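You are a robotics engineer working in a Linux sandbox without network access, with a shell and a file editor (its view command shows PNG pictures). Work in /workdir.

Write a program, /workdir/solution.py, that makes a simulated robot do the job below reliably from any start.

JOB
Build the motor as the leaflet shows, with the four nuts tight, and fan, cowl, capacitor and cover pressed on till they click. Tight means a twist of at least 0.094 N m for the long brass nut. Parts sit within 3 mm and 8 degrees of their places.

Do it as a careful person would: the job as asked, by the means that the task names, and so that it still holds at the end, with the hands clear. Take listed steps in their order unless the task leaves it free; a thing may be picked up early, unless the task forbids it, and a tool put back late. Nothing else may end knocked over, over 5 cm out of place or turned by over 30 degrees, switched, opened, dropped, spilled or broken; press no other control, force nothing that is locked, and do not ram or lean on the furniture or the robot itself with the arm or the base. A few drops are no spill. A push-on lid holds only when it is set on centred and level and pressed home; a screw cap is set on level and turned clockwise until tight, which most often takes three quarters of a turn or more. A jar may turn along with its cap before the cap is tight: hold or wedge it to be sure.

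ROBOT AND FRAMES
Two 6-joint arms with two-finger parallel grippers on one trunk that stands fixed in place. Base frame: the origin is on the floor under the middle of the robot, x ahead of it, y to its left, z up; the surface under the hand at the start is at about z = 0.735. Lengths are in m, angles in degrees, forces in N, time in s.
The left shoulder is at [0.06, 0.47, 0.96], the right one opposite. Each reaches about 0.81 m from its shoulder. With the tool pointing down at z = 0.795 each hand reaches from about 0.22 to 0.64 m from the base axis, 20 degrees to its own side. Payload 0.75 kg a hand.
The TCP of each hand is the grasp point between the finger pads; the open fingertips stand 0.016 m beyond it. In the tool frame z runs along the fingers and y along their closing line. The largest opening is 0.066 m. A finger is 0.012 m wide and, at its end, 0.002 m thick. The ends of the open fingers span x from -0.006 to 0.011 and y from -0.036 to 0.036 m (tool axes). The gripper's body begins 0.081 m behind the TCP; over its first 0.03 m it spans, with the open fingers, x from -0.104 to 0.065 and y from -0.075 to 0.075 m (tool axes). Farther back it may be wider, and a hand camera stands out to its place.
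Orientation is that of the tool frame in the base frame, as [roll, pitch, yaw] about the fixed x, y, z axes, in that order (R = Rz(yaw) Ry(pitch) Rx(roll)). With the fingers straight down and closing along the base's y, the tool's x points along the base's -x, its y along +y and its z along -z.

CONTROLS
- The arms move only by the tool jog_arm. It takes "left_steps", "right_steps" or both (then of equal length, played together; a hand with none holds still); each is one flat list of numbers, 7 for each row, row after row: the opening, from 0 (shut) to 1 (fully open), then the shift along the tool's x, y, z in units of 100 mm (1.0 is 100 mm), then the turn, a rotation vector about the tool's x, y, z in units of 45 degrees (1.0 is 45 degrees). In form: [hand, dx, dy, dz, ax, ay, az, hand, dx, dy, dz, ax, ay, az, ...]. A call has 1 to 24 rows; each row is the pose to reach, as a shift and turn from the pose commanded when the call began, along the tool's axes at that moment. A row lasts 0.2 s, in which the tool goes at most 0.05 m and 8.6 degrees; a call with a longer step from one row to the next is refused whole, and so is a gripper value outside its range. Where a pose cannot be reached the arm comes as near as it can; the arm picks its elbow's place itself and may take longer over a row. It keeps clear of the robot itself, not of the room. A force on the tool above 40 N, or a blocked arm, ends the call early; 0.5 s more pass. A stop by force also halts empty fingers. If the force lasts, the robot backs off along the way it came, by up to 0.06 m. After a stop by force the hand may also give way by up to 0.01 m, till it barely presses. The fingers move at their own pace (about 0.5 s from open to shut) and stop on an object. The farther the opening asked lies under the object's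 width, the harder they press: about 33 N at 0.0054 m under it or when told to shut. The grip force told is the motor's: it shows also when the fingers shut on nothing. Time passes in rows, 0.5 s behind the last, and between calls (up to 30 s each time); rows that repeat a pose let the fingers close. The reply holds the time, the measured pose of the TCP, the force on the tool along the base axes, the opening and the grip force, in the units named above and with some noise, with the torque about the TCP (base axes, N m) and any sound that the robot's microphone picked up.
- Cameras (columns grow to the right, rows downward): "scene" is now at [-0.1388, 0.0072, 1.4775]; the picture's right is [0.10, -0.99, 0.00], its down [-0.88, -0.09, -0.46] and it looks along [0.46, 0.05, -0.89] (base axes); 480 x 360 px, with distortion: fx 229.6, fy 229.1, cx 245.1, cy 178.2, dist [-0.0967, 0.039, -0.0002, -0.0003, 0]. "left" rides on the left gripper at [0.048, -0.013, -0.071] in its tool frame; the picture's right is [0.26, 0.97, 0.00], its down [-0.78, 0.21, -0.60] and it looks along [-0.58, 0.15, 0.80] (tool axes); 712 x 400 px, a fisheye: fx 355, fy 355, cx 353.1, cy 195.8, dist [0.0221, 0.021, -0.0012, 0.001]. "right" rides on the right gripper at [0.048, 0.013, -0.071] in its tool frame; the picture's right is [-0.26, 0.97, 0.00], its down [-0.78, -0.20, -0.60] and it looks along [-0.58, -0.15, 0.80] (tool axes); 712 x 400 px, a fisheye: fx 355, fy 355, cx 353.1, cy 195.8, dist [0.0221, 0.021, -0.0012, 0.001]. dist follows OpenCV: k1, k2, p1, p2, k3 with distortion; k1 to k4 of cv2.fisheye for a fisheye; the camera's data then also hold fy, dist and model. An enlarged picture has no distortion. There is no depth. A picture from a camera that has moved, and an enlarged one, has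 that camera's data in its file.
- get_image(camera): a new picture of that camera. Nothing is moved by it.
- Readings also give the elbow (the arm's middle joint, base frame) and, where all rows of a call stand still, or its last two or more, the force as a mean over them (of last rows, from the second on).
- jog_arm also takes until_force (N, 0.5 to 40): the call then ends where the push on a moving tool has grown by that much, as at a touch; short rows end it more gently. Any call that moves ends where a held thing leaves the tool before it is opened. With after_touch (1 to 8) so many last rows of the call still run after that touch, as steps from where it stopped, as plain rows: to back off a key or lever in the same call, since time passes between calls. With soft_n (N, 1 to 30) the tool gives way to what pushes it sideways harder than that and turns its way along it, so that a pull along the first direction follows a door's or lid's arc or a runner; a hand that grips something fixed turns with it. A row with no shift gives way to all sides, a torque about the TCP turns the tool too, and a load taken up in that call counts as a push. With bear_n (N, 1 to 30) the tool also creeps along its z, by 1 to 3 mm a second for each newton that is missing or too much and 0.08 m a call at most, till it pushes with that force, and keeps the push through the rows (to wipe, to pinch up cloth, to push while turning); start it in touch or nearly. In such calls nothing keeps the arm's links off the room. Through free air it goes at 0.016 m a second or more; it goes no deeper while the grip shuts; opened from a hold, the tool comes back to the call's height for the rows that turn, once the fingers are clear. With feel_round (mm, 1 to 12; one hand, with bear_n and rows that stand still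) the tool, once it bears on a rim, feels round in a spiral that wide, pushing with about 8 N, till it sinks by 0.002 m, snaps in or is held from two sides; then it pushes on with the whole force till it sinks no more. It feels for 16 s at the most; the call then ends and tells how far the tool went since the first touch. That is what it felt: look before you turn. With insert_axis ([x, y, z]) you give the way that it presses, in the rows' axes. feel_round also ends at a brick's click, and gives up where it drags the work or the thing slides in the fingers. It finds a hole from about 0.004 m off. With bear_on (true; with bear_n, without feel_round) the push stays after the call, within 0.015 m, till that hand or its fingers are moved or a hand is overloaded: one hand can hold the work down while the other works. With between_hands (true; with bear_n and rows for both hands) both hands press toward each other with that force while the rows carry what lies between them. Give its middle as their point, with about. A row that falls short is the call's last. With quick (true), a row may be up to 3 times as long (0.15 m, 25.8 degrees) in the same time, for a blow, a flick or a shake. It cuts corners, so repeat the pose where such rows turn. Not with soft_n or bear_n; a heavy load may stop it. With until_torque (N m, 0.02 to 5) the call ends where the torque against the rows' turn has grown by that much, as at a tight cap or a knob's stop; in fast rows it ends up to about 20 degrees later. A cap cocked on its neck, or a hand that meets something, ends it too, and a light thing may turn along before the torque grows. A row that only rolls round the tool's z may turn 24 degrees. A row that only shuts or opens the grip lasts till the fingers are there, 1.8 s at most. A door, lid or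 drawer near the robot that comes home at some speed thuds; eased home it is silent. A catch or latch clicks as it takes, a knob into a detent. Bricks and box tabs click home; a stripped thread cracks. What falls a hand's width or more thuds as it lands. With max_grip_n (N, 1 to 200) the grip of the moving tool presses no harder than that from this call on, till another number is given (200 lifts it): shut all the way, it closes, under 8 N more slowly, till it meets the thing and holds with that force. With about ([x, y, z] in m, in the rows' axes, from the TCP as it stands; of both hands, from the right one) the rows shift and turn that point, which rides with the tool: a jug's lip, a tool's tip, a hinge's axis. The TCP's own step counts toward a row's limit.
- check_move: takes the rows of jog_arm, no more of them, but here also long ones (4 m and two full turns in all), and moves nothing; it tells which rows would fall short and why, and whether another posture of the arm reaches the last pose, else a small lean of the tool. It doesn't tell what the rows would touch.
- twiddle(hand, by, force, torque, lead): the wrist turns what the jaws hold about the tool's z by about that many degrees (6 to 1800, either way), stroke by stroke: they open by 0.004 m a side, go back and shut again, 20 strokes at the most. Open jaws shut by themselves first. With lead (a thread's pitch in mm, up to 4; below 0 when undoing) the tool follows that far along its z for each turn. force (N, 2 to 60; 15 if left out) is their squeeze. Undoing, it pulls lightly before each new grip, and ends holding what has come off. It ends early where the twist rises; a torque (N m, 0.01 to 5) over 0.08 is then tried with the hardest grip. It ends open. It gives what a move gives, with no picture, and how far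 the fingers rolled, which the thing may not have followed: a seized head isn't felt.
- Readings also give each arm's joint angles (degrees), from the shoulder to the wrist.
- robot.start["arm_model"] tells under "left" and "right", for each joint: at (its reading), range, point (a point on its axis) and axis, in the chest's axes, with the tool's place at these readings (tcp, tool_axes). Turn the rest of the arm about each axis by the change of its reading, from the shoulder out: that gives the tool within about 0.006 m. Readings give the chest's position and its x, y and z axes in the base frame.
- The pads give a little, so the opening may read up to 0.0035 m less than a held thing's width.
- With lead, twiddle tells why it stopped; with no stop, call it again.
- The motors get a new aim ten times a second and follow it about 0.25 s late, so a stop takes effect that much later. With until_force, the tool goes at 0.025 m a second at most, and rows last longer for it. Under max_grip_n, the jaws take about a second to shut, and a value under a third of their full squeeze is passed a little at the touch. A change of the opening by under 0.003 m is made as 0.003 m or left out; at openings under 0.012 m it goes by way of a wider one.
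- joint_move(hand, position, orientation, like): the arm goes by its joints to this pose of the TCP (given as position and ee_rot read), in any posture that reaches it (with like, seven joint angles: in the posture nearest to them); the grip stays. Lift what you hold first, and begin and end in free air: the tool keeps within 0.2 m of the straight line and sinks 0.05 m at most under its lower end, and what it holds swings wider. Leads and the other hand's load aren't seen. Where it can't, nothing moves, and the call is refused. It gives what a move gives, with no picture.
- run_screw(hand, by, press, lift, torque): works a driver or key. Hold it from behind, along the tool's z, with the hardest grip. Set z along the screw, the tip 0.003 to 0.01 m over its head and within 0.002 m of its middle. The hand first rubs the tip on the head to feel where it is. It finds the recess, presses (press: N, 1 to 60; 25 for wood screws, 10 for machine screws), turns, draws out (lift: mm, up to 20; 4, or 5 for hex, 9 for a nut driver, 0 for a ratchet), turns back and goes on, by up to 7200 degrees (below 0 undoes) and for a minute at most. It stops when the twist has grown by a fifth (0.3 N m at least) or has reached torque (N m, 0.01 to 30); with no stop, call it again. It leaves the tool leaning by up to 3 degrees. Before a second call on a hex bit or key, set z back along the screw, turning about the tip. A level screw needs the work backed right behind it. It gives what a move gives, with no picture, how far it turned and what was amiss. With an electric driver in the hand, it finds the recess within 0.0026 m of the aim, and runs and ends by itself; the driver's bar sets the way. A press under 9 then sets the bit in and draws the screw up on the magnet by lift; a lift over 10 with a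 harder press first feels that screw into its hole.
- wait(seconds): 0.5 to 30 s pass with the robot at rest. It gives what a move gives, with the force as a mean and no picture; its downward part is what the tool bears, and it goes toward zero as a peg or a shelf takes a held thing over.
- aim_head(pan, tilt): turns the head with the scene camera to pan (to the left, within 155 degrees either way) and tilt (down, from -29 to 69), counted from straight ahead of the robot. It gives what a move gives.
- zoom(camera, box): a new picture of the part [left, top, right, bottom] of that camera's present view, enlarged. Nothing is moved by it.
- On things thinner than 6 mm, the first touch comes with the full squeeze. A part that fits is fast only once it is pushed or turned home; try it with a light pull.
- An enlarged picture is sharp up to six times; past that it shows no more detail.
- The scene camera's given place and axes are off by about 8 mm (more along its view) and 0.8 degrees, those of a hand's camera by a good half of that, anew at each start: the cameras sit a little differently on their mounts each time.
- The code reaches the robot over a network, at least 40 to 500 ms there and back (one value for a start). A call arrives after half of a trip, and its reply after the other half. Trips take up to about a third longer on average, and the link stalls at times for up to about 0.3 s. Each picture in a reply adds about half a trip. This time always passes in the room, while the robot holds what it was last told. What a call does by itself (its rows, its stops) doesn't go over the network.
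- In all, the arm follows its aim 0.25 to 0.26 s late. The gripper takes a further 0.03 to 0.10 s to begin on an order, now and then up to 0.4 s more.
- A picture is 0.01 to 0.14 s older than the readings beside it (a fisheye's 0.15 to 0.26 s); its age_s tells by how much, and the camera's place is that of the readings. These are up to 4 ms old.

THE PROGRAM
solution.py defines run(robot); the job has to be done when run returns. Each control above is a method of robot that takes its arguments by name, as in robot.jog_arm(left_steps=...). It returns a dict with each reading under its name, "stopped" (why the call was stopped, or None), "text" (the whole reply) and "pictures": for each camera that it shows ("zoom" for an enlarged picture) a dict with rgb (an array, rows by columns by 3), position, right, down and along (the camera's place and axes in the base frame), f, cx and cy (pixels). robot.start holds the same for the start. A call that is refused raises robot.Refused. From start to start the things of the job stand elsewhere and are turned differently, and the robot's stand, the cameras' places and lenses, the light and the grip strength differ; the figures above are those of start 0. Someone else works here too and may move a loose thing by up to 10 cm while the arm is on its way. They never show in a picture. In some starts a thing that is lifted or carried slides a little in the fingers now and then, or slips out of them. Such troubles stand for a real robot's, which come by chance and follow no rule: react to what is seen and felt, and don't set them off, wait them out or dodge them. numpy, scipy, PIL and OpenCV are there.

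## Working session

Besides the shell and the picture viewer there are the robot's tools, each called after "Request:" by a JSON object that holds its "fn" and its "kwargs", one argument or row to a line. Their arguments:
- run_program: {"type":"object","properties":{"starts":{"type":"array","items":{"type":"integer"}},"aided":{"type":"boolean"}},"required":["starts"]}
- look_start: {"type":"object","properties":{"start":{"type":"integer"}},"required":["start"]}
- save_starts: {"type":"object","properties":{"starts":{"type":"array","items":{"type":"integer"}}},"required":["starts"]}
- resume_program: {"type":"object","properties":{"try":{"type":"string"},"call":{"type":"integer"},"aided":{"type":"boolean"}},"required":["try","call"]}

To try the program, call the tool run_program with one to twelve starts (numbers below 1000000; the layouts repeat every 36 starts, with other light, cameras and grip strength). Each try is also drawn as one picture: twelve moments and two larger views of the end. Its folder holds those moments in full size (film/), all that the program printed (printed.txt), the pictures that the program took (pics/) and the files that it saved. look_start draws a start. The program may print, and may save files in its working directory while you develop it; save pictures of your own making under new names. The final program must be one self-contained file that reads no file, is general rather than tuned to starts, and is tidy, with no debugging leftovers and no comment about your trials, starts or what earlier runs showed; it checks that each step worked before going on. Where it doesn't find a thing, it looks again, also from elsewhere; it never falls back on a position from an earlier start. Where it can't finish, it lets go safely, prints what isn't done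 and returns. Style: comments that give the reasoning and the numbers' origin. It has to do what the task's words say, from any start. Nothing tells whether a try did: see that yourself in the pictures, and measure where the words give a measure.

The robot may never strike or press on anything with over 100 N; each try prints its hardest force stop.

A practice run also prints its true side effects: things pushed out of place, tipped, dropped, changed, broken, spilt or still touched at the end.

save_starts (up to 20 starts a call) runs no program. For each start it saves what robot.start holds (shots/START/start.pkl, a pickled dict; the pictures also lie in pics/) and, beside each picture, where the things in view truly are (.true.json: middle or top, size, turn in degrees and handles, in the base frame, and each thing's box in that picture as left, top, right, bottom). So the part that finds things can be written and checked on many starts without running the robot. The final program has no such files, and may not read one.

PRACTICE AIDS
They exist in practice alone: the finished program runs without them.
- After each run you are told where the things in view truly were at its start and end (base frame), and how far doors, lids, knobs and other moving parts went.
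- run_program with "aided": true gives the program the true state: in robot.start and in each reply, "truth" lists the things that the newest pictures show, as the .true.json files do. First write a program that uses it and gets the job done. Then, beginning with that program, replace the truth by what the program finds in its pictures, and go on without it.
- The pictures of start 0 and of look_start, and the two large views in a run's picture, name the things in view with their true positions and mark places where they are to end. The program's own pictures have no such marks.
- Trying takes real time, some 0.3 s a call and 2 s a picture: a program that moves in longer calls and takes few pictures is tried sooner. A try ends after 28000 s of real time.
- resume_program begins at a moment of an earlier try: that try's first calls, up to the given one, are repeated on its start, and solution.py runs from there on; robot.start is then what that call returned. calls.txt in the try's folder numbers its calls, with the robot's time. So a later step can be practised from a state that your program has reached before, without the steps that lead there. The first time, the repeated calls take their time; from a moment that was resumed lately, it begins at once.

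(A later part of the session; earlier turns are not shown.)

Request:
{"fn": "run_program", "kwargs": {
  "starts": [32,74,721,723,727,728,734,735,736,737,738,739]
}}

```text
start 32: the program ran to its end; ended at 701 s after 418 calls; force stops 0; side effects: none; picture: runs/024_start32/film.png
truly, at the start (base frame, m): wave spring middle [0.317, 0.11, 0.756], turned -90.0 degrees; small ball bearing middle [0.317, 0.17, 0.757], turned -90.0 degrees; small ball bearing middle [0.317, 0.23, 0.757], turned -90.0 degrees; small stator middle [0.416, 0.173, 0.783], turned -111.0 degrees; small rotor middle [0.485, 0.219, 0.81], turned -98.0 degrees; top end shield middle [0.546, 0.099, 0.759], turned -95.0 degrees; tie rod washer middle [0.312, -0.2, 0.756], turned -90.0 degrees; tie rod washer middle [0.312, -0.248, 0.756], turned -90.0 degrees; tie rod washer middle [0.312, -0.296, 0.756], turned -90.0 degrees; tie rod washer middle [0.312, -0.344, 0.756], turned -90.0 degrees; slinger ring middle [0.527, 0.23, 0.755], turned -90.0 degrees; long brass nut middle [0.313, 0.073, 0.756], turned -72.0 degrees; long brass nut middle [0.354, 0.069, 0.756], turned -155.0 degrees; long brass nut middle [0.509, -0.276, 0.756], turned -180.0 degrees; cooling fan middle [0.291, -0.135, 0.754], turned -16.0 degrees; fan cowl middle [0.605, -0.305, 0.761], turned -177.0 degrees
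truly, at the end (base frame, m): wave spring middle [0.442, -0.049, 0.79], turned 180.0 degrees; small ball bearing middle [0.443, -0.05, 0.794], turned 150.0 degrees; small ball bearing middle [0.443, -0.05, 0.855], turned 24.0 degrees; small stator middle [0.442, -0.05, 0.825], turned 99.0 degrees; small rotor middle [0.443, -0.05, 0.828], turned -151.0 degrees; top end shield middle [0.443, -0.05, 0.863], turned -90.0 degrees; tie rod washer middle [0.312, -0.2, 0.756], turned -90.0 degrees; tie rod washer middle [0.312, -0.248, 0.756], turned -90.0 degrees; tie rod washer middle [0.312, -0.296, 0.756], turned -90.0 degrees; tie rod washer middle [0.312, -0.344, 0.756], turned -90.0 degrees; long brass nut middle [0.313, 0.073, 0.756], turned -72.0 degrees; long brass nut middle [0.354, 0.069, 0.756], turned -155.0 degrees; long brass nut middle [0.591, -0.083, 0.756], turned 107.0 degrees; long brass nut middle [0.509, -0.276, 0.756], turned -180.0 degrees; cooling fan middle [0.443, -0.05, 0.888], turned 5.0 degrees; fan cowl middle [0.605, -0.305, 0.761], turned -177.0 degrees
fan natural: tilt 0.2 at [ -0.3   -0.18 136.83] t=673
spri 210, bear 284, stat 354, roto 420, bear 494, shie 547, ring 601, fan 701
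calls 419 real 1459 cpu 152

start 74: the program ran to its end; ended at 735 s after 432 calls; force stops 0; side effects: none; picture: runs/024_start74/film.png
truly, at the start (base frame, m): wave spring middle [0.367, 0.21, 0.756], turned -90.0 degrees; small ball bearing middle [0.367, 0.27, 0.757], turned -90.0 degrees; small ball bearing middle [0.367, 0.33, 0.757], turned -90.0 degrees; small stator middle [0.512, 0.256, 0.783], turned 65.0 degrees; small rotor middle [0.601, 0.388, 0.81], turned -167.0 degrees; top end shield middle [0.658, 0.029, 0.755], turned -64.0 degrees; tie rod washer middle [0.362, -0.1, 0.756], turned -90.0 degrees; tie rod washer middle [0.362, -0.148, 0.756], turned -90.0 degrees; tie rod washer middle [0.362, -0.196, 0.756], turned -90.0 degrees; tie rod washer middle [0.362, -0.244, 0.756], turned -90.0 degrees; slinger ring middle [0.577, 0.33, 0.755], turned -90.0 degrees; long brass nut middle [0.333, -0.018, 0.756], turned 48.0 degrees; long brass nut middle [0.452, -0.2, 0.756], turned -105.0 degrees; long brass nut middle [0.292, -0.123, 0.742], turned 64.0 degrees; cooling fan middle [0.59, -0.086, 0.754], turned -153.0 degrees; fan cowl middle [0.655, 0.217, 0.761], turned 144.0 degrees
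truly, at the end (base frame, m): wave spring middle [0.492, 0.051, 0.79], turned 28.0 degrees; small ball bearing middle [0.492, 0.05, 0.794], turned 149.0 degrees; small ball bearing middle [0.492, 0.05, 0.855], turned -30.0 degrees; small stator middle [0.492, 0.049, 0.825], turned 35.0 degrees; small rotor middle [0.492, 0.05, 0.828], turned 156.0 degrees; top end shield middle [0.492, 0.049, 0.863], turned -180.0 degrees; tie rod washer middle [0.362, -0.1, 0.756], turned -90.0 degrees; tie rod washer middle [0.362, -0.148, 0.756], turned -90.0 degrees; slinger ring middle [0.492, 0.049, 0.877], turned -96.0 degrees; long brass nut middle [0.624, 0.145, 0.756], turned 172.0 degrees; long brass nut middle [0.333, -0.018, 0.756], turned 48.0 degrees; long brass nut middle [0.452, -0.2, 0.756], turned -105.0 degrees; long brass nut middle [0.292, -0.123, 0.742], turned 64.0 degrees; cooling fan middle [0.492, 0.05, 0.888], turned -170.0 degrees; fan cowl middle [0.655, 0.217, 0.761], turned 144.0 degrees; white capacitor middle [0.388, -0.062, 0.773], turned 127.0 degrees
fan natural: tilt 0.1 at [ -0.    -0.23 135.44] t=690
spri 159, bear 242, stat 325, roto 392, bear 458, shie 596, ring 647, fan 734
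calls 433 real 1419 cpu 112

start 721: the program ran to its end; ended at 910 s after 482 calls; force stops 0; side effects: none; picture: runs/024_start721/film.png
truly, at the start (base frame, m): wave spring middle [0.367, 0.21, 0.756], turned -90.0 degrees; small ball bearing middle [0.367, 0.27, 0.757], turned -90.0 degrees; small ball bearing middle [0.367, 0.33, 0.757], turned -90.0 degrees; small stator middle [0.356, 0.138, 0.783], turned -14.0 degrees; small rotor middle [0.518, 0.307, 0.81], turned 17.0 degrees; top end shield middle [0.636, 0.225, 0.759], turned 136.0 degrees; tie rod washer middle [0.362, -0.1, 0.756], turned -90.0 degrees; tie rod washer middle [0.362, -0.148, 0.756], turned -90.0 degrees; tie rod washer middle [0.362, -0.196, 0.756], turned -90.0 degrees; tie rod washer middle [0.362, -0.244, 0.756], turned -90.0 degrees; long brass nut middle [0.393, -0.215, 0.756], turned -38.0 degrees; long brass nut middle [0.59, 0.045, 0.756], turned -46.0 degrees; long brass nut middle [0.637, -0.24, 0.756], turned 98.0 degrees; long brass nut middle [0.337, -0.322, 0.756], turned 6.0 degrees; cooling fan middle [0.479, -0.167, 0.754], turned -153.0 degrees; fan cowl middle [0.611, 0.107, 0.763], turned -105.0 degrees
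truly, at the end (base frame, m): wave spring middle [0.492, 0.05, 0.79], turned 24.0 degrees; small ball bearing middle [0.493, 0.05, 0.855], turned -151.0 degrees; small ball bearing middle [0.493, 0.05, 0.794], turned 121.0 degrees; small stator middle [0.493, 0.05, 0.825], turned -6.0 degrees; small rotor middle [0.493, 0.05, 0.828], turned -14.0 degrees; top end shield middle [0.493, 0.05, 0.863], turned 90.0 degrees; tie rod washer middle [0.362, -0.1, 0.756], turned -90.0 degrees; tie rod washer middle [0.362, -0.148, 0.756], turned -90.0 degrees; tie rod washer middle [0.362, -0.196, 0.756], turned -90.0 degrees; tie rod washer middle [0.362, -0.244, 0.756], turned -90.0 degrees; long brass nut middle [0.393, -0.215, 0.756], turned -38.0 degrees; long brass nut middle [0.59, 0.045, 0.756], turned -46.0 degrees; long brass nut middle [0.637, -0.24, 0.756], turned 98.0 degrees; long brass nut middle [0.337, -0.322, 0.756], turned 6.0 degrees; cooling fan middle [0.493, 0.05, 0.888], turned -36.0 degrees; fan cowl middle [0.611, 0.107, 0.763], turned -105.0 degrees
fan natural: tilt 0.7 at [ -0.15   0.12 136.51] t=690
provoked: down False tilt 1.0 at [  3.63  -0.23 142.87]
spri 177, bear 252, stat 334, roto 399, bear 475, shie 550, ring 604, fan 910
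calls 483 real 1664 cpu 126

start 723: the program ran to its end; ended at 683 s after 438 calls; force stops 0; side effects: none; picture: runs/024_start723/film.png
truly, at the start (base frame, m): wave spring middle [0.317, 0.26, 0.756], turned -90.0 degrees; small ball bearing middle [0.317, 0.32, 0.757], turned -90.0 degrees; small ball bearing middle [0.317, 0.38, 0.757], turned -90.0 degrees; small stator middle [0.593, 0.017, 0.783], turned -117.0 degrees; small rotor middle [0.387, 0.474, 0.81], turned -90.0 degrees; top end shield middle [0.576, 0.138, 0.759], turned 92.0 degrees; tie rod washer middle [0.312, -0.05, 0.756], turned -90.0 degrees; tie rod washer middle [0.312, -0.098, 0.756], turned -90.0 degrees; tie rod washer middle [0.312, -0.146, 0.756], turned -90.0 degrees; tie rod washer middle [0.312, -0.194, 0.756], turned -90.0 degrees; slinger ring middle [0.527, 0.38, 0.755], turned -90.0 degrees; long brass nut middle [0.386, -0.018, 0.756], turned -151.0 degrees; long brass nut middle [0.52, -0.017, 0.756], turned -62.0 degrees; long brass nut middle [0.259, -0.16, 0.744], turned 103.0 degrees; long brass nut middle [0.328, -0.015, 0.756], turned -105.0 degrees; cooling fan middle [0.296, -0.278, 0.754], turned -138.0 degrees
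truly, at the end (base frame, m): wave spring middle [0.442, 0.101, 0.79], turned 117.0 degrees; small ball bearing middle [0.442, 0.1, 0.794], turned -144.0 degrees; small ball bearing middle [0.442, 0.1, 0.855], turned -120.0 degrees; small stator middle [0.442, 0.1, 0.825], turned -57.0 degrees; small rotor middle [0.442, 0.1, 0.828], turned -135.0 degrees; top end shield middle [0.443, 0.1, 0.863], turned 90.0 degrees; tie rod washer middle [0.312, -0.05, 0.756], turned -90.0 degrees; tie rod washer middle [0.312, -0.098, 0.756], turned -90.0 degrees; slinger ring middle [0.442, 0.1, 0.877], turned -119.0 degrees; long brass nut middle [0.386, -0.018, 0.756], turned -151.0 degrees; long brass nut middle [0.52, -0.017, 0.756], turned -62.0 degrees; long brass nut middle [0.328, -0.015, 0.756], turned -105.0 degrees; cooling fan middle [0.442, 0.1, 0.888], turned 103.0 degrees; fan cowl middle [0.551, -0.194, 0.763], turned -178.0 degrees; white capacitor middle [0.473, -0.045, 0.773], turned 113.0 degrees; terminal cover middle [0.394, -0.199, 0.755], turned -95.0 degrees
fan natural: tilt 0.3 at [ -0.9    0.92 136.53] t=633
spri 138, bear 194, stat 291, roto 360, bear 430, shie 478, ring 526, fan 683
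calls 439 real 1389 cpu 106

start 727: the program ran to its end; ended at 875 s after 517 calls; force stops 0; side effects: none; picture: runs/024_start727/film.png
truly, at the start (base frame, m): wave spring middle [0.417, 0.11, 0.756], turned -90.0 degrees; small ball bearing middle [0.417, 0.17, 0.757], turned -90.0 degrees; small ball bearing middle [0.417, 0.23, 0.757], turned -90.0 degrees; small stator middle [0.408, 0.025, 0.783], turned -6.0 degrees; small rotor middle [0.53, 0.26, 0.81], turned -84.0 degrees; top end shield middle [0.691, 0.302, 0.759], turned -122.0 degrees; tie rod washer middle [0.412, -0.2, 0.756], turned -90.0 degrees; tie rod washer middle [0.412, -0.248, 0.756], turned -90.0 degrees; tie rod washer middle [0.412, -0.296, 0.756], turned -90.0 degrees; tie rod washer middle [0.412, -0.344, 0.756], turned -90.0 degrees; slinger ring middle [0.627, 0.23, 0.755], turned -90.0 degrees; long brass nut middle [0.491, 0.108, 0.756], turned -147.0 degrees; long brass nut middle [0.408, -0.043, 0.756], turned -44.0 degrees; long brass nut middle [0.37, -0.105, 0.756], turned -180.0 degrees; cooling fan middle [0.67, -0.181, 0.754], turned -117.0 degrees; fan cowl middle [0.62, -0.308, 0.763], turned 143.0 degrees
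truly, at the end (base frame, m): wave spring middle [0.542, -0.05, 0.79], turned -135.0 degrees; small ball bearing middle [0.543, -0.05, 0.855], turned 159.0 degrees; small ball bearing middle [0.542, -0.05, 0.794], turned 161.0 degrees; small stator middle [0.542, -0.05, 0.825], turned -88.0 degrees; small rotor middle [0.542, -0.05, 0.828], turned -14.0 degrees; top end shield middle [0.543, -0.049, 0.863], turned 180.0 degrees; tie rod washer middle [0.412, -0.2, 0.756], turned -90.0 degrees; tie rod washer middle [0.412, -0.248, 0.756], turned -90.0 degrees; tie rod washer middle [0.412, -0.296, 0.756], turned -90.0 degrees; tie rod washer middle [0.412, -0.344, 0.756], turned -90.0 degrees; slinger ring middle [0.543, -0.05, 0.877], turned -53.0 degrees; long brass nut middle [0.491, 0.108, 0.756], turned -147.0 degrees; long brass nut middle [0.626, -0.079, 0.756], turned -51.0 degrees; long brass nut middle [0.408, -0.043, 0.756], turned -44.0 degrees; long brass nut middle [0.37, -0.105, 0.756], turned -180.0 degrees; cooling fan middle [0.542, -0.05, 0.888], turned -104.0 degrees
  t=346 the rotor has shifted in the fingers
fan natural: tilt 0.2 at [ -0.05  -0.84 134.2 ] t=781
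provoked: down False tilt 1.2 at [  2.04  -1.17 143.25]
spri 162, bear 228, stat 309, roto 388, bear 465, shie 600, ring 678, fan 875
calls 518 real 1626 cpu 128

start 728: the program ran to its end; ended at 702 s after 404 calls; force stops 0; side effects: none; picture: runs/024_start728/film.png
truly, at the start (base frame, m): wave spring middle [0.317, 0.16, 0.756], turned -90.0 degrees; small ball bearing middle [0.317, 0.22, 0.757], turned -90.0 degrees; small ball bearing middle [0.317, 0.28, 0.757], turned -90.0 degrees; small stator middle [0.474, 0.2, 0.783], turned 100.0 degrees; small rotor middle [0.457, 0.305, 0.81], turned -155.0 degrees; top end shield middle [0.609, 0.213, 0.755], turned 168.0 degrees; tie rod washer middle [0.312, -0.15, 0.756], turned -90.0 degrees; tie rod washer middle [0.312, -0.198, 0.756], turned -90.0 degrees; tie rod washer middle [0.312, -0.246, 0.756], turned -90.0 degrees; tie rod washer middle [0.312, -0.294, 0.756], turned -90.0 degrees; slinger ring middle [0.527, 0.28, 0.755], turned -90.0 degrees; long brass nut middle [0.259, -0.336, 0.744], turned -105.0 degrees; long brass nut middle [0.437, -0.121, 0.756], turned 120.0 degrees; long brass nut middle [0.279, 0.003, 0.756], turned -96.0 degrees; long brass nut middle [0.45, -0.238, 0.756], turned -164.0 degrees; cooling fan middle [0.582, 0.028, 0.754], turned 43.0 degrees
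truly, at the end (base frame, m): wave spring middle [0.442, 0.0, 0.79], turned 31.0 degrees; small ball bearing middle [0.442, 0.0, 0.794], turned 150.0 degrees; small ball bearing middle [0.442, -0.001, 0.855], turned -178.0 degrees; small stator middle [0.442, -0.001, 0.825], turned 17.0 degrees; small rotor middle [0.442, 0.0, 0.828], turned 153.0 degrees; top end shield middle [0.443, 0.0, 0.863], turned -180.0 degrees; tie rod washer middle [0.312, -0.15, 0.756], turned -90.0 degrees; tie rod washer middle [0.312, -0.198, 0.756], turned -90.0 degrees; slinger ring middle [0.442, 0.0, 0.877], turned -135.0 degrees; long brass nut middle [0.259, -0.336, 0.744], turned -105.0 degrees; long brass nut middle [0.437, -0.121, 0.756], turned 120.0 degrees; long brass nut middle [0.279, 0.003, 0.756], turned -96.0 degrees; long brass nut middle [0.45, -0.238, 0.756], turned -164.0 degrees; cooling fan middle [0.442, 0.0, 0.888], turned 57.0 degrees; fan cowl middle [0.561, -0.153, 0.763], turned -143.0 degrees; white capacitor middle [0.304, -0.076, 0.773], turned -122.0 degrees
fan natural: tilt 0.4 at [ -0.25  -0.5  137.51] t=662
spri 168, bear 239, stat 319, roto 388, bear 484, shie 556, ring 611, fan 702
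calls 405 real 1370 cpu 89

start 734: the program ran to its end; ended at 933 s after 486 calls; force stops 0; side effects: none; picture: runs/024_start734/film.png
truly, at the start (base frame, m): wave spring middle [0.317, 0.16, 0.756], turned -90.0 degrees; small ball bearing middle [0.317, 0.22, 0.757], turned -90.0 degrees; small ball bearing middle [0.317, 0.28, 0.757], turned -90.0 degrees; small stator middle [0.391, 0.189, 0.783], turned 54.0 degrees; small rotor middle [0.462, 0.261, 0.81], turned 178.0 degrees; top end shield middle [0.59, 0.225, 0.759], turned 176.0 degrees; tie rod washer middle [0.312, -0.15, 0.756], turned -90.0 degrees; tie rod washer middle [0.312, -0.198, 0.756], turned -90.0 degrees; tie rod washer middle [0.312, -0.246, 0.756], turned -90.0 degrees; tie rod washer middle [0.312, -0.294, 0.756], turned -90.0 degrees; slinger ring middle [0.527, 0.28, 0.755], turned -90.0 degrees; long brass nut middle [0.284, -0.059, 0.756], turned 144.0 degrees; long brass nut middle [0.483, -0.252, 0.756], turned -161.0 degrees; long brass nut middle [0.452, -0.117, 0.756], turned -133.0 degrees; long brass nut middle [0.469, -0.205, 0.756], turned -131.0 degrees; cooling fan middle [0.591, 0.078, 0.754], turned 107.0 degrees
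truly, at the end (base frame, m): wave spring middle [0.442, -0.001, 0.79], turned -90.0 degrees; small ball bearing middle [0.442, 0.0, 0.794], turned 105.0 degrees; small ball bearing middle [0.442, 0.0, 0.855], turned 177.0 degrees; small stator middle [0.442, 0.0, 0.825], turned 39.0 degrees; small rotor middle [0.442, 0.0, 0.828], turned 171.0 degrees; top end shield middle [0.442, -0.001, 0.863], turned 90.0 degrees; tie rod washer middle [0.312, -0.15, 0.756], turned -90.0 degrees; tie rod washer middle [0.312, -0.198, 0.756], turned -90.0 degrees; tie rod washer middle [0.312, -0.246, 0.756], turned -90.0 degrees; tie rod washer middle [0.312, -0.294, 0.756], turned -90.0 degrees; slinger ring middle [0.442, 0.0, 0.877], turned -96.0 degrees; long brass nut middle [0.284, -0.059, 0.756], turned 144.0 degrees; long brass nut middle [0.483, -0.252, 0.756], turned -161.0 degrees; long brass nut middle [0.452, -0.117, 0.756], turned -133.0 degrees; long brass nut middle [0.469, -0.205, 0.756], turned -131.0 degrees; cooling fan middle [0.442, 0.0, 0.888], turned 92.0 degrees
  t=258 the fingers missed the bearing
  t=362 the bearing has shifted in the fingers
fan natural: tilt 0.4 at [  0.08   0.96 135.51] t=891
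spri 227, bear 480, stat 548, roto 616, bear 692, shie 769, ring 837, fan 932
calls 487 real 1688 cpu 163

start 735: the program ran to its end; ended at 801 s after 504 calls; force stops 0; side effects: none; picture: runs/024_start735/film.png
truly, at the start (base frame, m): wave spring middle [0.317, 0.06, 0.756], turned -90.0 degrees; small ball bearing middle [0.317, 0.12, 0.757], turned -90.0 degrees; small ball bearing middle [0.317, 0.18, 0.757], turned -90.0 degrees; small stator middle [0.393, 0.053, 0.783], turned -161.0 degrees; small rotor middle [0.329, 0.233, 0.81], turned -4.0 degrees; top end shield middle [0.572, 0.073, 0.759], turned -154.0 degrees; tie rod washer middle [0.312, -0.25, 0.756], turned -90.0 degrees; tie rod washer middle [0.312, -0.298, 0.756], turned -90.0 degrees; tie rod washer middle [0.312, -0.346, 0.756], turned -90.0 degrees; tie rod washer middle [0.312, -0.394, 0.756], turned -90.0 degrees; slinger ring middle [0.527, 0.18, 0.755], turned -90.0 degrees; long brass nut middle [0.275, -0.48, 0.756], turned 94.0 degrees; long brass nut middle [0.407, -0.277, 0.756], turned -52.0 degrees; long brass nut middle [0.606, -0.226, 0.744], turned -59.0 degrees; long brass nut middle [0.367, -0.478, 0.756], turned 147.0 degrees; cooling fan middle [0.319, -0.111, 0.754], turned -97.0 degrees
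truly, at the end (base frame, m): wave spring middle [0.442, -0.1, 0.79], turned -154.0 degrees; small ball bearing middle [0.443, -0.1, 0.855], turned -114.0 degrees; small ball bearing middle [0.443, -0.101, 0.794], turned 151.0 degrees; small stator middle [0.442, -0.1, 0.825], turned -140.0 degrees; small rotor middle [0.443, -0.1, 0.828], turned 71.0 degrees; top end shield middle [0.442, -0.1, 0.863], turned -180.0 degrees; tie rod washer middle [0.312, -0.25, 0.756], turned -90.0 degrees; tie rod washer middle [0.312, -0.298, 0.756], turned -90.0 degrees; tie rod washer middle [0.312, -0.346, 0.756], turned -90.0 degrees; tie rod washer middle [0.312, -0.394, 0.756], turned -90.0 degrees; slinger ring middle [0.443, -0.1, 0.877], turned -38.0 degrees; long brass nut middle [0.275, -0.48, 0.756], turned 94.0 degrees; long brass nut middle [0.407, -0.277, 0.756], turned -52.0 degrees; long brass nut middle [0.606, -0.226, 0.744], turned -59.0 degrees; long brass nut middle [0.367, -0.478, 0.756], turned 147.0 degrees; cooling fan middle [0.443, -0.1, 0.888], turned -64.0 degrees
  t=269 the stator has slipped out of the fingers
  t=382 the rotor has slipped out of the fingers
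fan natural: tilt 0.6 at [  0.09  -0.17 135.51] t=699
provoked: down False tilt 34.9 at [  0.15  -0.33 141.11]
spri 162, bear 230, stat 350, roto 456, bear 523, shie 584, ring 640, fan 801
calls 505 real 1506 cpu 114

start 736: the program ran to its end; ended at 696 s after 450 calls; force stops 0; side effects: none; picture: runs/024_start736/film.png
truly, at the start (base frame, m): wave spring middle [0.367, 0.11, 0.756], turned -90.0 degrees; small ball bearing middle [0.367, 0.17, 0.757], turned -90.0 degrees; small ball bearing middle [0.367, 0.23, 0.757], turned -90.0 degrees; small stator middle [0.326, 0.035, 0.783], turned -135.0 degrees; small rotor middle [0.489, 0.32, 0.81], turned -165.0 degrees; top end shield middle [0.465, 0.144, 0.759], turned -161.0 degrees; tie rod washer middle [0.362, -0.2, 0.756], turned -90.0 degrees; tie rod washer middle [0.362, -0.248, 0.756], turned -90.0 degrees; tie rod washer middle [0.362, -0.296, 0.756], turned -90.0 degrees; tie rod washer middle [0.362, -0.344, 0.756], turned -90.0 degrees; slinger ring middle [0.577, 0.23, 0.755], turned -90.0 degrees; long brass nut middle [0.641, -0.299, 0.756], turned 129.0 degrees; long brass nut middle [0.588, -0.19, 0.756], turned -42.0 degrees; long brass nut middle [0.606, -0.412, 0.756], turned -129.0 degrees; long brass nut middle [0.439, -0.24, 0.756], turned 118.0 degrees; cooling fan middle [0.346, -0.079, 0.754], turned 105.0 degrees
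truly, at the end (base frame, m): wave spring middle [0.491, -0.051, 0.79], turned 28.0 degrees; small ball bearing middle [0.492, -0.05, 0.794], turned 179.0 degrees; small ball bearing middle [0.492, -0.05, 0.855], turned -129.0 degrees; small stator middle [0.492, -0.05, 0.825], turned -90.0 degrees; top end shield middle [0.492, -0.05, 0.863], turned 90.0 degrees; tie rod washer middle [0.362, -0.2, 0.756], turned -90.0 degrees; tie rod washer middle [0.362, -0.248, 0.756], turned -90.0 degrees; tie rod washer middle [0.362, -0.296, 0.756], turned -90.0 degrees; slinger ring middle [0.492, -0.05, 0.877], turned -35.0 degrees; long brass nut middle [0.641, -0.299, 0.756], turned 129.0 degrees; long brass nut middle [0.588, -0.19, 0.756], turned -42.0 degrees; long brass nut middle [0.439, -0.24, 0.756], turned 118.0 degrees; cooling fan middle [0.492, -0.05, 0.888], turned 63.0 degrees; fan cowl middle [0.426, -0.427, 0.763], turned -116.0 degrees; white capacitor middle [0.64, -0.164, 0.773], turned -17.0 degrees; terminal cover middle [0.631, -0.064, 0.755], turned 32.0 degrees
  t=187 the bearing has slipped out of the fingers
  t=461 the bearing has slipped out of the fingers
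fan natural: tilt 1.3 at [ -0.28   0.15 137.81] t=655
spri 146, bear 259, stat 338, roto 398, bear 465, shie 537, ring 599, fan 696
calls 451 real 1430 cpu 101

start 737: the program ran to its end; ended at 706 s after 457 calls; force stops 0; side effects: none; picture: runs/024_start737/film.png
truly, at the start (base frame, m): wave spring middle [0.317, 0.21, 0.756], turned -90.0 degrees; small ball bearing middle [0.317, 0.27, 0.757], turned -90.0 degrees; small ball bearing middle [0.317, 0.33, 0.757], turned -90.0 degrees; small stator middle [0.594, 0.352, 0.783], turned -148.0 degrees; small rotor middle [0.473, 0.319, 0.81], turned -11.0 degrees; top end shield middle [0.616, 0.058, 0.752], turned 6.0 degrees; tie rod washer middle [0.312, -0.1, 0.756], turned -90.0 degrees; tie rod washer middle [0.312, -0.148, 0.756], turned -90.0 degrees; tie rod washer middle [0.312, -0.196, 0.756], turned -90.0 degrees; tie rod washer middle [0.312, -0.244, 0.756], turned -90.0 degrees; long brass nut middle [0.301, 0.065, 0.756], turned 148.0 degrees; long brass nut middle [0.501, -0.15, 0.756], turned -28.0 degrees; long brass nut middle [0.552, -0.278, 0.756], turned -26.0 degrees; long brass nut middle [0.394, -0.212, 0.756], turned -101.0 degrees; cooling fan middle [0.399, 0.228, 0.754], turned 22.0 degrees; fan cowl middle [0.307, -0.323, 0.763], turned -56.0 degrees
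truly, at the end (base frame, m): wave spring middle [0.442, 0.05, 0.79], turned -57.0 degrees; small ball bearing middle [0.442, 0.05, 0.855], turned -34.0 degrees; small ball bearing middle [0.442, 0.05, 0.794], turned -76.0 degrees; small stator middle [0.442, 0.05, 0.825], turned 137.0 degrees; top end shield middle [0.443, 0.049, 0.863], turned -90.0 degrees; tie rod washer middle [0.312, -0.1, 0.756], turned -90.0 degrees; tie rod washer middle [0.312, -0.148, 0.756], turned -90.0 degrees; tie rod washer middle [0.312, -0.196, 0.756], turned -90.0 degrees; tie rod washer middle [0.312, -0.244, 0.756], turned -90.0 degrees; long brass nut middle [0.301, 0.065, 0.756], turned 148.0 degrees; long brass nut middle [0.501, -0.15, 0.756], turned -28.0 degrees; long brass nut middle [0.552, -0.278, 0.756], turned -26.0 degrees; long brass nut middle [0.394, -0.212, 0.756], turned -101.0 degrees; cooling fan middle [0.442, 0.05, 0.888], turned 37.0 degrees; fan cowl middle [0.307, -0.323, 0.763], turned -56.0 degrees; white capacitor middle [0.535, -0.089, 0.773], turned -156.0 degrees
fan natural: tilt 0.2 at [  0.47  -0.35 136.41] t=625
provoked: down False tilt 16.9 at [  0.26   0.15 139.83]
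spri 169, bear 227, stat 290, roto 354, bear 424, shie 530, ring 585, fan 706
calls 458 real 1444 cpu 106

start 738: the program ran to its end; ended at 749 s after 435 calls; force stops 0; side effects: none; picture: runs/024_start738/film.png
truly, at the start (base frame, m): wave spring middle [0.317, 0.16, 0.756], turned -90.0 degrees; small ball bearing middle [0.317, 0.22, 0.757], turned -90.0 degrees; small ball bearing middle [0.317, 0.28, 0.757], turned -90.0 degrees; small stator middle [0.615, -0.085, 0.779], turned -96.0 degrees; small rotor middle [0.58, 0.291, 0.81], turned 180.0 degrees; top end shield middle [0.293, 0.09, 0.759], turned -99.0 degrees; tie rod washer middle [0.312, -0.15, 0.756], turned -90.0 degrees; tie rod washer middle [0.312, -0.198, 0.756], turned -90.0 degrees; tie rod washer middle [0.312, -0.246, 0.756], turned -90.0 degrees; tie rod washer middle [0.312, -0.294, 0.756], turned -90.0 degrees; slinger ring middle [0.527, 0.28, 0.755], turned -90.0 degrees; long brass nut middle [0.532, -0.116, 0.756], turned -115.0 degrees; long brass nut middle [0.536, -0.17, 0.756], turned -31.0 degrees; long brass nut middle [0.358, -0.326, 0.756], turned -105.0 degrees; cooling fan middle [0.445, -0.224, 0.754], turned -138.0 degrees; fan cowl middle [0.294, -0.077, 0.763], turned -83.0 degrees
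truly, at the end (base frame, m): wave spring middle [0.442, 0.001, 0.79], turned 30.0 degrees; small ball bearing middle [0.442, 0.001, 0.794], turned 150.0 degrees; small ball bearing middle [0.442, 0.001, 0.855], turned -25.0 degrees; small stator middle [0.442, 0.0, 0.825], turned -47.0 degrees; small rotor middle [0.442, 0.001, 0.828], turned 142.0 degrees; top end shield middle [0.442, 0.001, 0.863], turned -90.0 degrees; tie rod washer middle [0.312, -0.15, 0.756], turned -90.0 degrees; tie rod washer middle [0.312, -0.198, 0.756], turned -90.0 degrees; slinger ring middle [0.442, 0.001, 0.877], turned -103.0 degrees; long brass nut middle [0.532, -0.116, 0.756], turned -115.0 degrees; long brass nut middle [0.536, -0.17, 0.756], turned -31.0 degrees; long brass nut middle [0.529, 0.021, 0.756], turned 13.0 degrees; cooling fan middle [0.442, 0.001, 0.888], turned -82.0 degrees; fan cowl middle [0.294, -0.077, 0.763], turned -83.0 degrees; white capacitor middle [0.34, -0.388, 0.773], turned 28.0 degrees; terminal cover middle [0.415, -0.14, 0.755], turned 142.0 degrees
  t=246 the stator is not where it was
  t=689 the fan has shifted in the fingers
fan natural: tilt 1.2 at [ -0.89   0.12 136.79] t=716
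spri 157, bear 226, stat 388, roto 460, bear 519, shie 584, ring 638, fan 749
calls 436 real 1526 cpu 124

start 739: the program ran to its end; ended at 809 s after 486 calls; force stops 0; side effects: none; picture: runs/024_start739/film.png
truly, at the start (base frame, m): wave spring middle [0.317, 0.06, 0.756], turned -90.0 degrees; small ball bearing middle [0.317, 0.12, 0.757], turned -90.0 degrees; small ball bearing middle [0.317, 0.18, 0.757], turned -90.0 degrees; small stator middle [0.315, -0.081, 0.783], turned -118.0 degrees; small rotor middle [0.33, 0.226, 0.81], turned 64.0 degrees; top end shield middle [0.445, 0.065, 0.759], turned -76.0 degrees; tie rod washer middle [0.312, -0.25, 0.756], turned -90.0 degrees; tie rod washer middle [0.312, -0.298, 0.756], turned -90.0 degrees; tie rod washer middle [0.312, -0.346, 0.756], turned -90.0 degrees; tie rod washer middle [0.312, -0.394, 0.756], turned -90.0 degrees; slinger ring middle [0.527, 0.18, 0.755], turned -90.0 degrees; long brass nut middle [0.36, 0.024, 0.756], turned 45.0 degrees; long brass nut middle [0.385, -0.268, 0.756], turned -73.0 degrees; long brass nut middle [0.361, -0.369, 0.756], turned 83.0 degrees; cooling fan middle [0.568, -0.438, 0.754], turned 80.0 degrees; fan cowl middle [0.594, -0.114, 0.763], turned -16.0 degrees
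truly, at the end (base frame, m): wave spring middle [0.443, -0.1, 0.79], turned 27.0 degrees; small ball bearing middle [0.442, -0.099, 0.855], turned -120.0 degrees; small ball bearing middle [0.442, -0.1, 0.794], turned 159.0 degrees; small stator middle [0.442, -0.1, 0.825], turned -163.0 degrees; small rotor middle [0.442, -0.1, 0.828], turned -40.0 degrees; top end shield middle [0.443, -0.099, 0.863], turned -90.0 degrees; tie rod washer middle [0.312, -0.25, 0.756], turned -90.0 degrees; tie rod washer middle [0.312, -0.298, 0.756], turned -90.0 degrees; tie rod washer middle [0.312, -0.346, 0.756], turned -90.0 degrees; tie rod washer middle [0.312, -0.394, 0.756], turned -90.0 degrees; slinger ring middle [0.443, -0.1, 0.877], turned 174.0 degrees; long brass nut middle [0.36, 0.024, 0.756], turned 45.0 degrees; long brass nut middle [0.385, -0.268, 0.756], turned -73.0 degrees; long brass nut middle [0.361, -0.369, 0.756], turned 83.0 degrees; cooling fan middle [0.442, -0.1, 0.888], turned 81.0 degrees; fan cowl middle [0.594, -0.114, 0.763], turned -16.0 degrees
fan natural: tilt 0.5 at [ -0.58  -0.03 137.14] t=660
provoked: down False tilt 5.4 at [  2.67   2.39 143.42]
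spri 161, bear 239, stat 307, roto 375, bear 433, shie 504, ring 582, fan 809
calls 487 real 1613 cpu 110
```

```bash
cd /workdir; cat tmp/mockA.txt tmp/mockB.txt | cut -c1-200; pgrep -af mock.py; cat brief.sh
```

```text
== 0 1 [0.5  0.06] sim 2540 s, calls 1006, pics 277, cpu 251, arms apart 46 at 2405
  plan t=1627 cowl left lean 25 head -45 cost 4.8 -> spot [-120.  -60.] lying False tilt 0
  carry cowl left lean 25 head -45 cost 3.1 -> spot [-120.  -60.] lying False tilt 0
  plan t=1667 nut left lean 52 head -98 cost 8.8
  plan t=2282 cover right lean 15 head 60 cost 6.1 -> spot [-120.  -60.] lying False tilt 0
  carry cover right lean 15 head 60 cost 5.4 -> spot [-120.  -60.] lying False tilt 0
  plan t=2404 capacitor right lean 35 head 75 cost 6.2 -> spot [-120.  -60.] lying False tilt 8
  carry capacitor right lean 35 head 75 cost 4.3 -> spot [-120.  -60.] lying False tilt 8
== 0 3 [0.44 0.11] sim 2500 s, calls 960, pics 271, cpu 124, arms apart 47 at 2352
  plan t=1315 nut right lean 20 head 60 cost 4.3 -> spot [-120.  -80.] lying False tilt 0
  carry nut right lean 20 head 60 cost 3.0 -> spot [-120.  -80.] lying False tilt 0
== 0 7 [ 0.54 -0.06] sim 2464 s, calls 978, pics 274, cpu 452, arms apart 50 at 1011
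  plan t=361 top end shield left lean 25 head -45 cost 5.5 -> spot [-120.   80.] lying False tilt 0
  carry top end shield left lean 25 head -45 cost 4.5 -> spot [-120.   80.] lying False tilt 0
  plan t=2339 capacitor right lean 10 head 45 cost 4.3 -> spot [-120.   60.] lying False tilt 0
  carry capacitor right lean 10 head 45 cost 4.2 -> spot [-120.   60.] lying False tilt 0
== 0 8 [0.45 0.01] sim 2395 s, calls 928, pics 268, cpu 234, arms apart 53 at 2270
== 0 14 [ 0.44 -0.  ] sim 2464 s, calls 968, pics 274, cpu 219, arms apart 50 at 1944
  plan t=5 wave spring left lean 35 head -45 cost 11.1 above
  plan t=2226 cover right lean 30 head -15 cost 7.4 -> spot [  40. -320.] lying False tilt 15
  carry cover right lean 30 head 45 cost 5.0 -> spot [  40. -320.] lying False tilt 15
  plan t=2334 capacitor right lean 0 head 60 cost 3.1 -> spot [-120.    0.] lying False tilt 0
  carry capacitor right lean 0 head 60 cost 3.1 -> spot [-120.    0.] lying False tilt 0
== 0 15 [ 0.46 -0.1 ] sim 2398 s, calls 932, pics 268, cpu 91, arms apart 50 at 1947
== 0 16 [ 0.5  -0.05] sim 2443 s, calls 968, pics 272, cpu 135, arms apart 49 at 958
  plan t=2222 capacitor right lean 25 head 60 cost 4.3 -> spot [-120.   60.] lying False tilt 0
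  carry capacitor right lean 25 head 60 cost 3.0 -> spot [-120.   60.] lying False tilt 0
  plan t=2265 cover right lean 60 head 90 cost 16.1 drag [-16.49 -11.32   0.  ]
== 0 17 [0.45 0.05] sim 2494 s, calls 969, pics 274, cpu 135, arms apart 46 at 1386
  plan t=356 top end shield left lean 55 head -120 cost 9.5 -> spot [ 80. 180.] lying False tilt 0
  carry top end shield left lean 55 head -120 cost 5.6 -> spot [ 80. 180.] lying False tilt 0
  plan t=2360 capacitor right lean 15 head 60 cost 3.4 -> spot [-120.  -40.] lying False tilt 0
  carry capacitor right lean 15 head 60 cost 3.2 -> spot [-120.  -40.] lying False tilt 0
== 0 18 [0.44 0.  ] sim 2451 s, calls 959, pics 271, cpu 294, arms apart 48 at 1984
  plan t=2322 capacitor right lean 0 head 60 cost 3.1 -> spot [-120.    0.] lying False tilt 0
  carry capacitor right lean 0 head 60 cost 3.1 -> spot [-120.    0.] lying False tilt 0
== 0 19 [ 0.44 -0.09] sim 2364 s, calls 923, pics 268, cpu 341, arms apart 44 at 2318
#!/bin/bash
# brief.sh RUN from to : compact log of a step
awk "/===== $2/,/===== $3/" /workdir/runs/$1/out.txt | grep -v "align\|^  File\|track\|search\|survey\|^ *~\|^    self\.\|^    raise\|^    return\|^    for \|^    if " | sed -E 's/measure ([0-9.]+) .* at (\[[^]]*\]) tilt/m \1 \2/; s/ +/ /g; s/grip \[([^]]*)\].*width/G [\1] w/; s/short ([-0-9.]+) \[([^,]*),([^,]*), ([-0-9.]+)\]/s\1 F\2\3 \4/; s/np.float64//g; s/^ //; s/locate (\[[^]]*\]) (\[[^]]*\]).* at/L \1 \2 at/; s/([0-9]\.[0-9])[0-9]+([] ])/\1\2/g' | cut -c1-${4:-90} | tr '\n' '|' | sed -E 's/\|(carry|plan|touch|t=)/\n\1/g'
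```

```bash
cd /workdir && for s in 32 74 723 738; do echo "#### $s"; ./brief.sh 024_start$s "fan" "zzz" 80; echo; done
```

```text
#### 32
===== fan t=601 call 352
plan t=601 fan right lean 10 head 45 cost 0.2|L [(0.61), (0.51), (0.45)] [ 0.2 -0.2 -0.1] at [-150.9 -85.2 -0.2 ] tilt 0.3
plan t=611 fan right lean 10 head 45 cost 0.2|G [-0.7 -0.2 -0.4] w 48.0 force 17.3|m 0.5 [-149.5 -85.8 29.5] 0.8|m 0.5 [-149.4 -85.9 29.4] 1.0
carry fan right lean 10 head 45 cost 0.0|m 0.6 [ -1.0 -1.6 169.9] 0.8|m 0.6 [ 0.9 -0.6 143.5] 0.4|m 0.6 [ 0.4 0.3 146.0] 0.2|sink [ 0.1 0.2 138.8] s-1.2 F1.4 1.1 1.1|sink [ -0.3 -0.0 136.7] s-0.1 F1.5 0.8 1.3|m 0.6 [ -0.3 -0.1 136.8] 0.2|fan natural: tilt 0.2 at [ -0.3 -0.1 136.8] t=673|m 0.6 [ 0.1 0.1 134.0] 0.1
touch t=678 fan right lean 15 head 45 cost 0.3|sink [ 0.9 1.4 135.6] s3.4 F0.7 0.5 3.9|sink [ 1.5 1.9 135.2 ] s6.9 F1.2 1.0 10.1|press 6 [1. 1.4 1.9] [1.0, 1.5, 10.7]|press 12 [0.9 1.2 1.6] [1.3, 1.5, 16.3]|! jog_arm {'heard': 'snap'}|press 18 [0.5 0.5 0.5] [2.3, 1.0, 19.8]|spri 210, bear 284, stat 354, roto 420, bear 494, shie 547, ring 601, fan 701|calls 419 real 1459 cpu 152|
#### 74
===== fan t=647 call 384
plan t=647 fan right lean 40 head 53 cost 2.3|L [(0.54), (0.46), (0.32), (0.34)] [-0.6 0.3 -0.2] at [ 97.7 -135.8 -0.2] tilt 0
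plan t=657 fan right lean 40 head 53 cost 2.3|G [-2.6 -0.6 -0.3] w 47.5 force 19.2|m 0.4 [ 97.4 -135.1 27.2 ] 1.6|m 0.6 [ 98.2 -132.6 26.2] 0.7
carry fan right lean 40 head 56 cost 0.0|m 0.6 [ -1.5 0.3 170.4] 0.4|m 0.6 [ -0.0 -0.4 144.8] 0.2|sink [ 0.0 0.3 140.2] s1.3 F0.7 1.4 1.4|sink [ -0.2 0.0 135.5] s-2.0 F0.2 0.4 1.5|m 0.6 [ -0. -0.2 135.4] 0.1|fan natural: tilt 0.1 at [ -0. -0.2 135.4] t=690|m 0.6 [ 0.1 -0.0 133.8] 0.1
touch t=696 fan left lean 20 head -45 cost 0.4|sink [ 0.9 -1.7 135.1 ] s2.7 F1.0 -0.7 5.7|sink [ 1.4 -2.1 134.8] s5.9 F1.0 0.0 10.1|press 6 [ 0.9 -1.6 1.6] [-1.8, 1.9, 9.5]|press 12 [ 0.8 -1.5 1.3] [0.5, -0.2, 15.8]|! jog_arm {'heard': 'snap'}|press 18 [ 0.1 -0.9 0.1] [0.1, -1.1, 19.6]|spri 159, bear 242, stat 325, roto 392, bear 458, shie 596, ring 647, fan 734|calls 433 real 1419 cpu 112|
#### 723
===== fan t=526 call 340
plan t=526 fan right lean 40 head 60 cost 3.4|L [(0.61), (0.42), (0.51)] [-0.5 1.3 -0.3] at [-146.4 -376.9 -0.4 ] tilt 0.0
plan t=541 fan right lean 40 head 60 cost 3.4|G [-0.5 -0.1 -0.0] w 47.5 force 19.1|m 0.6 [-147.6 -375.7 29.6] 0.4
carry fan right lean 40 head 54 cost 0.3|m 0.5 [ -0.0 0.6 172.4] 1.3|m 0.6 [ 0.0 0.5 171.7] 0.5|m 0.6 [ 0.5 -0.1 147.0] 0.4|sink [ 0.9 -0.3 141.2] s0.2 F0.4 0.5 2.1|sink [ 1.5 0.5 140.9] s3.4 F-0.8 0.0 3.9|m 0.6 [ -1.0 -0.6 168.2 ] 0.2|m 0.6 [ 0.1 -0.6 145.8] 0.3|sink [ 1.0 -0.4 141.3] s1.5 F0.4 1.3 2.5|sink [ 1.8 0.9 140.9] s3.5 F1.3 2.0 6.3|m 0.6 [ -1.0 -0.6 167.9] 0.2|m 0.6 [ -1.0 -0.6 167.9] 0.2|m 0.6 [ 1.2 -0.0 147.9] 0.2|sink [ 2.2 0.2 142.7 ] s0.7 F1.0 1.0 3.6|sink [ 2.0 1.0 141.4] s3.9 F-1.6 -2.2 7.7|m 0.5 [ 1.2 -0.6 167.1] 0.2|m 0.5 [ 1.2 -0.6 167.1] 0.2|m 0.6 [ -0.8 0.3 146.9] 0.4|sink [ -1.3 0.8 141.6] s0.7 F-0.1 -0.6 2.2|sink [ -0.9 0.7 136.3] s-1.1 F0.7 0.4 1.9|m 0.6 [ -0.9 0.9 136.5]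 0.3|fan natural: tilt 0.3 at [ -0.9 0.9 136.5] t=633|m 0.6 [ -0.4 -0.7 134.1] 0.2
touch t=638 fan left lean 0 head -45 cost 0.0|sink [ 1.0 -0.5 135.9] s4.2 F2.7 -2.2 9.2|press 6 [-0.0 0.5 2.4] [-2.6, 1.9, 8.2]|press 12 [0.2 0.4 2.2] [0.0, -0.6, 15.4]|! jog_arm {'heard': 'snap'}|press 18 [0.3 0.6 1.1] [2.6, -2.0, 20.3]|spri 138, bear 194, stat 291, roto 360, bear 430, shie 478, ring 526, fan 683|calls 439 real 1389 cpu 106|
#### 738
===== fan t=638 call 368
plan t=638 fan right lean 20 head 52 cost 0.9|L [(0.61), (0.54), (0.4)] [-0.5 0.9 0.0] at [ 2.8 -223.3 0.0] tilt 0.1
plan t=653 fan right lean 20 head 52 cost 0.8|G [-0.9 -0.1 -0.1] w 48.4 force 17.9|m 0.4 [ 3.9 -222.9 30.2] 1.4|m 0.5 [ 3.8 -222.8 30.2] 1.6
carry fan right lean 20 head 50 cost 0.0|m 0.4 [ 1.1 0.8 169.8] 1.4|m 0.5 [ 0.8 0.7 169.8] 1.7|m 0.5 [ 0.3 -0.3 145.7] 0.2|m 0.6 [ 0.3 -0.3 145.7] 0.2|sink [ 0.6 0.5 140.5] s0.8 F0.8 0.8 3.0|sink [ 0.9 1.6 140.4] s2.9 F0.4 -0.2 3.3|m 0.3 [ 0.1 -0.3 169.3] 2.8|m 0.5 [ 0.1 -0.3 169.6] 6.1
t=689 the fan has shifted in the fingers|m 0.5 [ -0.0 -0.1 171.5] 7.3|m 0.5 [ -0.0 -0.1 171.5] 7.3
carry fan right lean 20 head 50 cost 0.0|m 0.4 [ 0.1 -1.0 168.7] 2.4|m 0.5 [ 0.0 -0.8 168.6] 3.5|m 0.6 [ -0.3 0.3 144.2] 1.2|sink [ -0.8 0.3 138.7] s0.5 F0.7 -0.2 1.2|sink [ -0.9 0.1 136.8] s0.1 F-0.5 0.5 1.8|m 0.6 [ -0.8 0.1 136.7] 1.2|fan natural: tilt 1.2 at [ -0.8 0.1 136.7] t=716|m 0.6 [ -0.5 -0.2 134.0] 0.1
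touch t=722 fan right lean 20 head 53 cost 0.5|sink [ 1.6 1.7 135.7] s4.0 F1.1 1.9 6.3|press 6 [1.6 1.7 2.2 ] [-1.7, -1.4, 9.0]|press 12 [1.6 1.6 1.9] [-0.3, -1.3, 15.1]|! jog_arm {'heard': 'snap'}|press 18 [1.2 0.8 0.6] [0.1, 0.4, 21.2]|spri 157, bear 226, stat 388, roto 460, bear 519, shie 584, ring 638, fan 749|calls 436 real 1526 cpu 124|
```

```bash
cd /workdir && for s in 721 735 737 739; do echo "#### $s"; ./brief.sh 024_start$s "fan" "zzz" 70 | tr '\n' '@' | sed 's/.*provoked/provoked/' | tr '@' '\n'; echo; done
```

```text
#### 721
provoked: down False tilt 1.0 at [ 3.6 -0.2 142.8]|m 0.2 [ 0.6 0.9 133.4 ] 3.7|m 0.4 [ 1.2 -0.1 139.8] 36.0
touch t=815 fan left lean 25 head -45 cost 0.7|wide 0.2 0.1 [11. 4.2 -0.1] [-0.0 0.0 0.8]|sink [ 0.5 -0.2 142.4] s0.8 F1.7 -0.1 0.8|sink [ 1.7 -2.7 141.1] s4.7 F1.4 -2.2 5.3|press 6 [ 1.6 -3.7 7.0] [2.5, -2.3, 7.2]|press 12 [-3.8 -8.1 2.1] [2.2, -4.7, 11.2]|m 0.2 [ -0.1 -0.3 133.0] 1.0|m 0.5 [ -0.0 -0.0 139.0] 24.8
touch t=848 fan left lean 20 head -45 cost 0.4|sink [ -9.8 9.6 148.7 ] s0.3 F1.1 -0.1 1.9|sink [ -9.2 9.2 143.5 ] s0.8 F0.3 0.1 2.9|sink [ -9.0 8.9 136.4] s-1.0 F1.4 0.2 2.5|sink [ -9.2 8.8 133.0] s1.4 F0.0 0.3 2.5|sink [ -8.6 8.3 133.0] s2.0 F0.2 -0.3 5.7|sink [ -8.1 8.0 133.0] s4.0 F-0.9 1.4 8.5|press 6 [ 1.7 -0.6 -0.2] [-1.3, 1.5, 10.3]|m 0.6 [ 0.2 -0.0 134.0] 0.1
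touch t=881 fan left lean 20 head -45 cost 0.6|sink [ 0.5 -0.4 135.2] s1.5 F0.4 -0.6 2.2|sink [ 1.5 -1.2 134.9] s3.2 F0.3 0.6 5.0|sink [ 1.9 -1.6 134.7] s6.3 F-0.6 1.1 9.8|press 6 [ 1.8 -1.4 1.3] [0.9, -0.7, 11.3]|press 12 [ 1.5 -1.5 1.4] [1.7, -1.0, 15.4]|! jog_arm {'heard': 'snap'}|press 18 [ 0.8 -0.6 0.3] [3.2, -2.4, 20.5]|spri 177, bear 252, stat 334, roto 399, bear 475, shie 550, ring 604, |calls 483 real 1664 cpu 126|
#### 735
provoked: down False tilt 34.9 at [ 0.1 -0.3 141.1]|m 0.2 [ 0.0 -0.7 133.4] 4.1|m 0.6 [ -0.0 -0.6 139.5] 31.5
touch t=729 fan right lean 0 head 38 cost 0.0|sink [ -2.2 -13.3 150.3] s0.6 F1.4 1.6 1.3|sink [ -2.3 -13.4 145.1 ] s0.8 F0.1 -0.3 1.4|sink [ -2.4 -13.6 139.0] s-0.1 F0.3 0.7 1.0|sink [ -2.5 -13.9 132.1] s-0.9 F-0.7 -0.4 2.7|press 6 [ 0.0 -0.4 -1.3] [-1.1, -2.1, 8.8]|m 0.6 [ 0.2 0.3 134.0] 0.2
touch t=777 fan right lean 5 head 45 cost 0.0|sink [ 1.5 1.6 135.2] s3.1 F2.2 2.0 9.1|press 6 [0.7 0.9 1.9] [-2.0, -3.8, 8.2]|press 12 [1.0 1.3 1.7] [-0.1, -0.3, 15.2]|! jog_arm {'heard': 'snap'}|press 18 [-0.0 1.4 0.8] [-1.3, -1.7, 18.9]|spri 162, bear 230, stat 350, roto 456, bear 523, shie 584, ring 640, |calls 505 real 1506 cpu 114|
#### 737
provoked: down False tilt 16.9 at [ 0.2 0.1 139.8]|m 0.2 [ 0.0 0.4 133.3] 2.8|m 0.6 [ -0.3 0.5 139.0] 21.7
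touch t=643 fan left lean 10 head -53 cost 0.1|sink [ -8.4 10.5 146.8] s2.0 F0.3 -1.4 1.8|sink [ -7.9 10.3 141.0] s0.2 F1.0 -1.1 0.9|sink [ -8.4 10.5 134.2] s-0.9 F-0.6 1.6 2.8|sink [ -7.8 9.1 134.2 ] s2.5 F0.5 -1.3 6.0|sink [ -7.2 8.6 134.1] s4.9 F2.3 -2.2 10.0|press 6 [ 0.5 -0.9 0.6] [-1.6, 3.2, 9.9]|m 0.6 [ 0.1 0.4 134.0] 0.1
touch t=678 fan left lean 15 head -53 cost 0.3|sink [ 0.7 -1.1 134.7] s2.6 F0.7 -1.6 5.4|sink [ 1.1 -1.4 134.6] s5.5 F-0.3 1.4 8.5|press 6 [ 0.5 -0.9 1.2] [-1.5, 2.5, 10.4]|press 12 [-0.0 -0.7 1.2] [-2.0, 2.5, 15.0]|! jog_arm {'heard': 'snap'}|press 18 [-0.4 -0.8 0.0] [-0.6, 1.2, 20.1]|spri 169, bear 227, stat 290, roto 354, bear 424, shie 530, ring 585, |calls 458 real 1444 cpu 106|
#### 739
provoked: down False tilt 5.4 at [ 2.6 2.3 143.4]|m 0.2 [ -0.5 -0.2 132.7] 1.9|m 0.6 [ 1.1 1.5 140.2] 33.8
touch t=691 fan right lean 0 head 38 cost 0.0|sink [ -9.9 -8.5 151.6] s0.4 F0.4 0.1 0.9|sink [ -9.7 -8.0 145.8] s0.2 F-0.4 -0.6 1.9|sink [-10.1 -8.8 140.2] s0.4 F0.5 0.2 2.5|sink [-13.6 -11.7 134.5] s0.3 F-3.0 -2.3 6.9|sink [-13.5 -11.6 134.3] s2.6 F-4.6 -4.0 9.7|sink [-13.4 -11.5 134.2] s5.2 F-6.4 -5.4 12.3|press 6 [-3.8 -3.6 -0.4] [-3.1, -1.1, 7.1]|m 0.2 [ 0.0 -0.0 133.7] 1.6|m 0.8 [ -0.0 0.0 139.5] 30.5
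touch t=746 fan right lean 5 head 45 cost 0.0|sink [ 10.2 9.4 151.7] s1.2 F0.5 0.0 0.9|sink [ 10.1 9.1 145.8] s0.1 F0.7 1.1 1.2|sink [ 10.3 9.7 139.6] s-0.2 F1.2 0.2 1.4|sink [ 11.3 10.4 132.9 ] s-0.8 F0.1 0.7 1.3|sink [ 12.1 11.5 131.9] s1.1 F2.6 3.1 5.8|press 6 [ 2.4 2.2 -1.4] [-1.7, -1.5, 7.6]|press 8 [ 2.4 2.1 -1.7] [-0.9, -1.2, 9.6]|m 0.6 [ 0.1 0.4 134.1] 0.4
touch t=786 fan right lean 5 head 45 cost 0.0|sink [ 1.8 0.9 135.2] s3.6 F2.1 1.0 8.5|press 6 [ 0.6 -0.3 1.7] [-1.2, -1.0, 8.8]|press 12 [ 0.5 -0.5 1.5] [-2.3, -1.9, 15.3]|! jog_arm {'heard': 'snap'}|press 18 [ 0.2 -0.8 0.5] [-0.1, -0.5, 20.0]|spri 161, bear 239, stat 307, roto 375, bear 433, shie 504, ring 582, |calls 487 real 1613 cpu 110|
```

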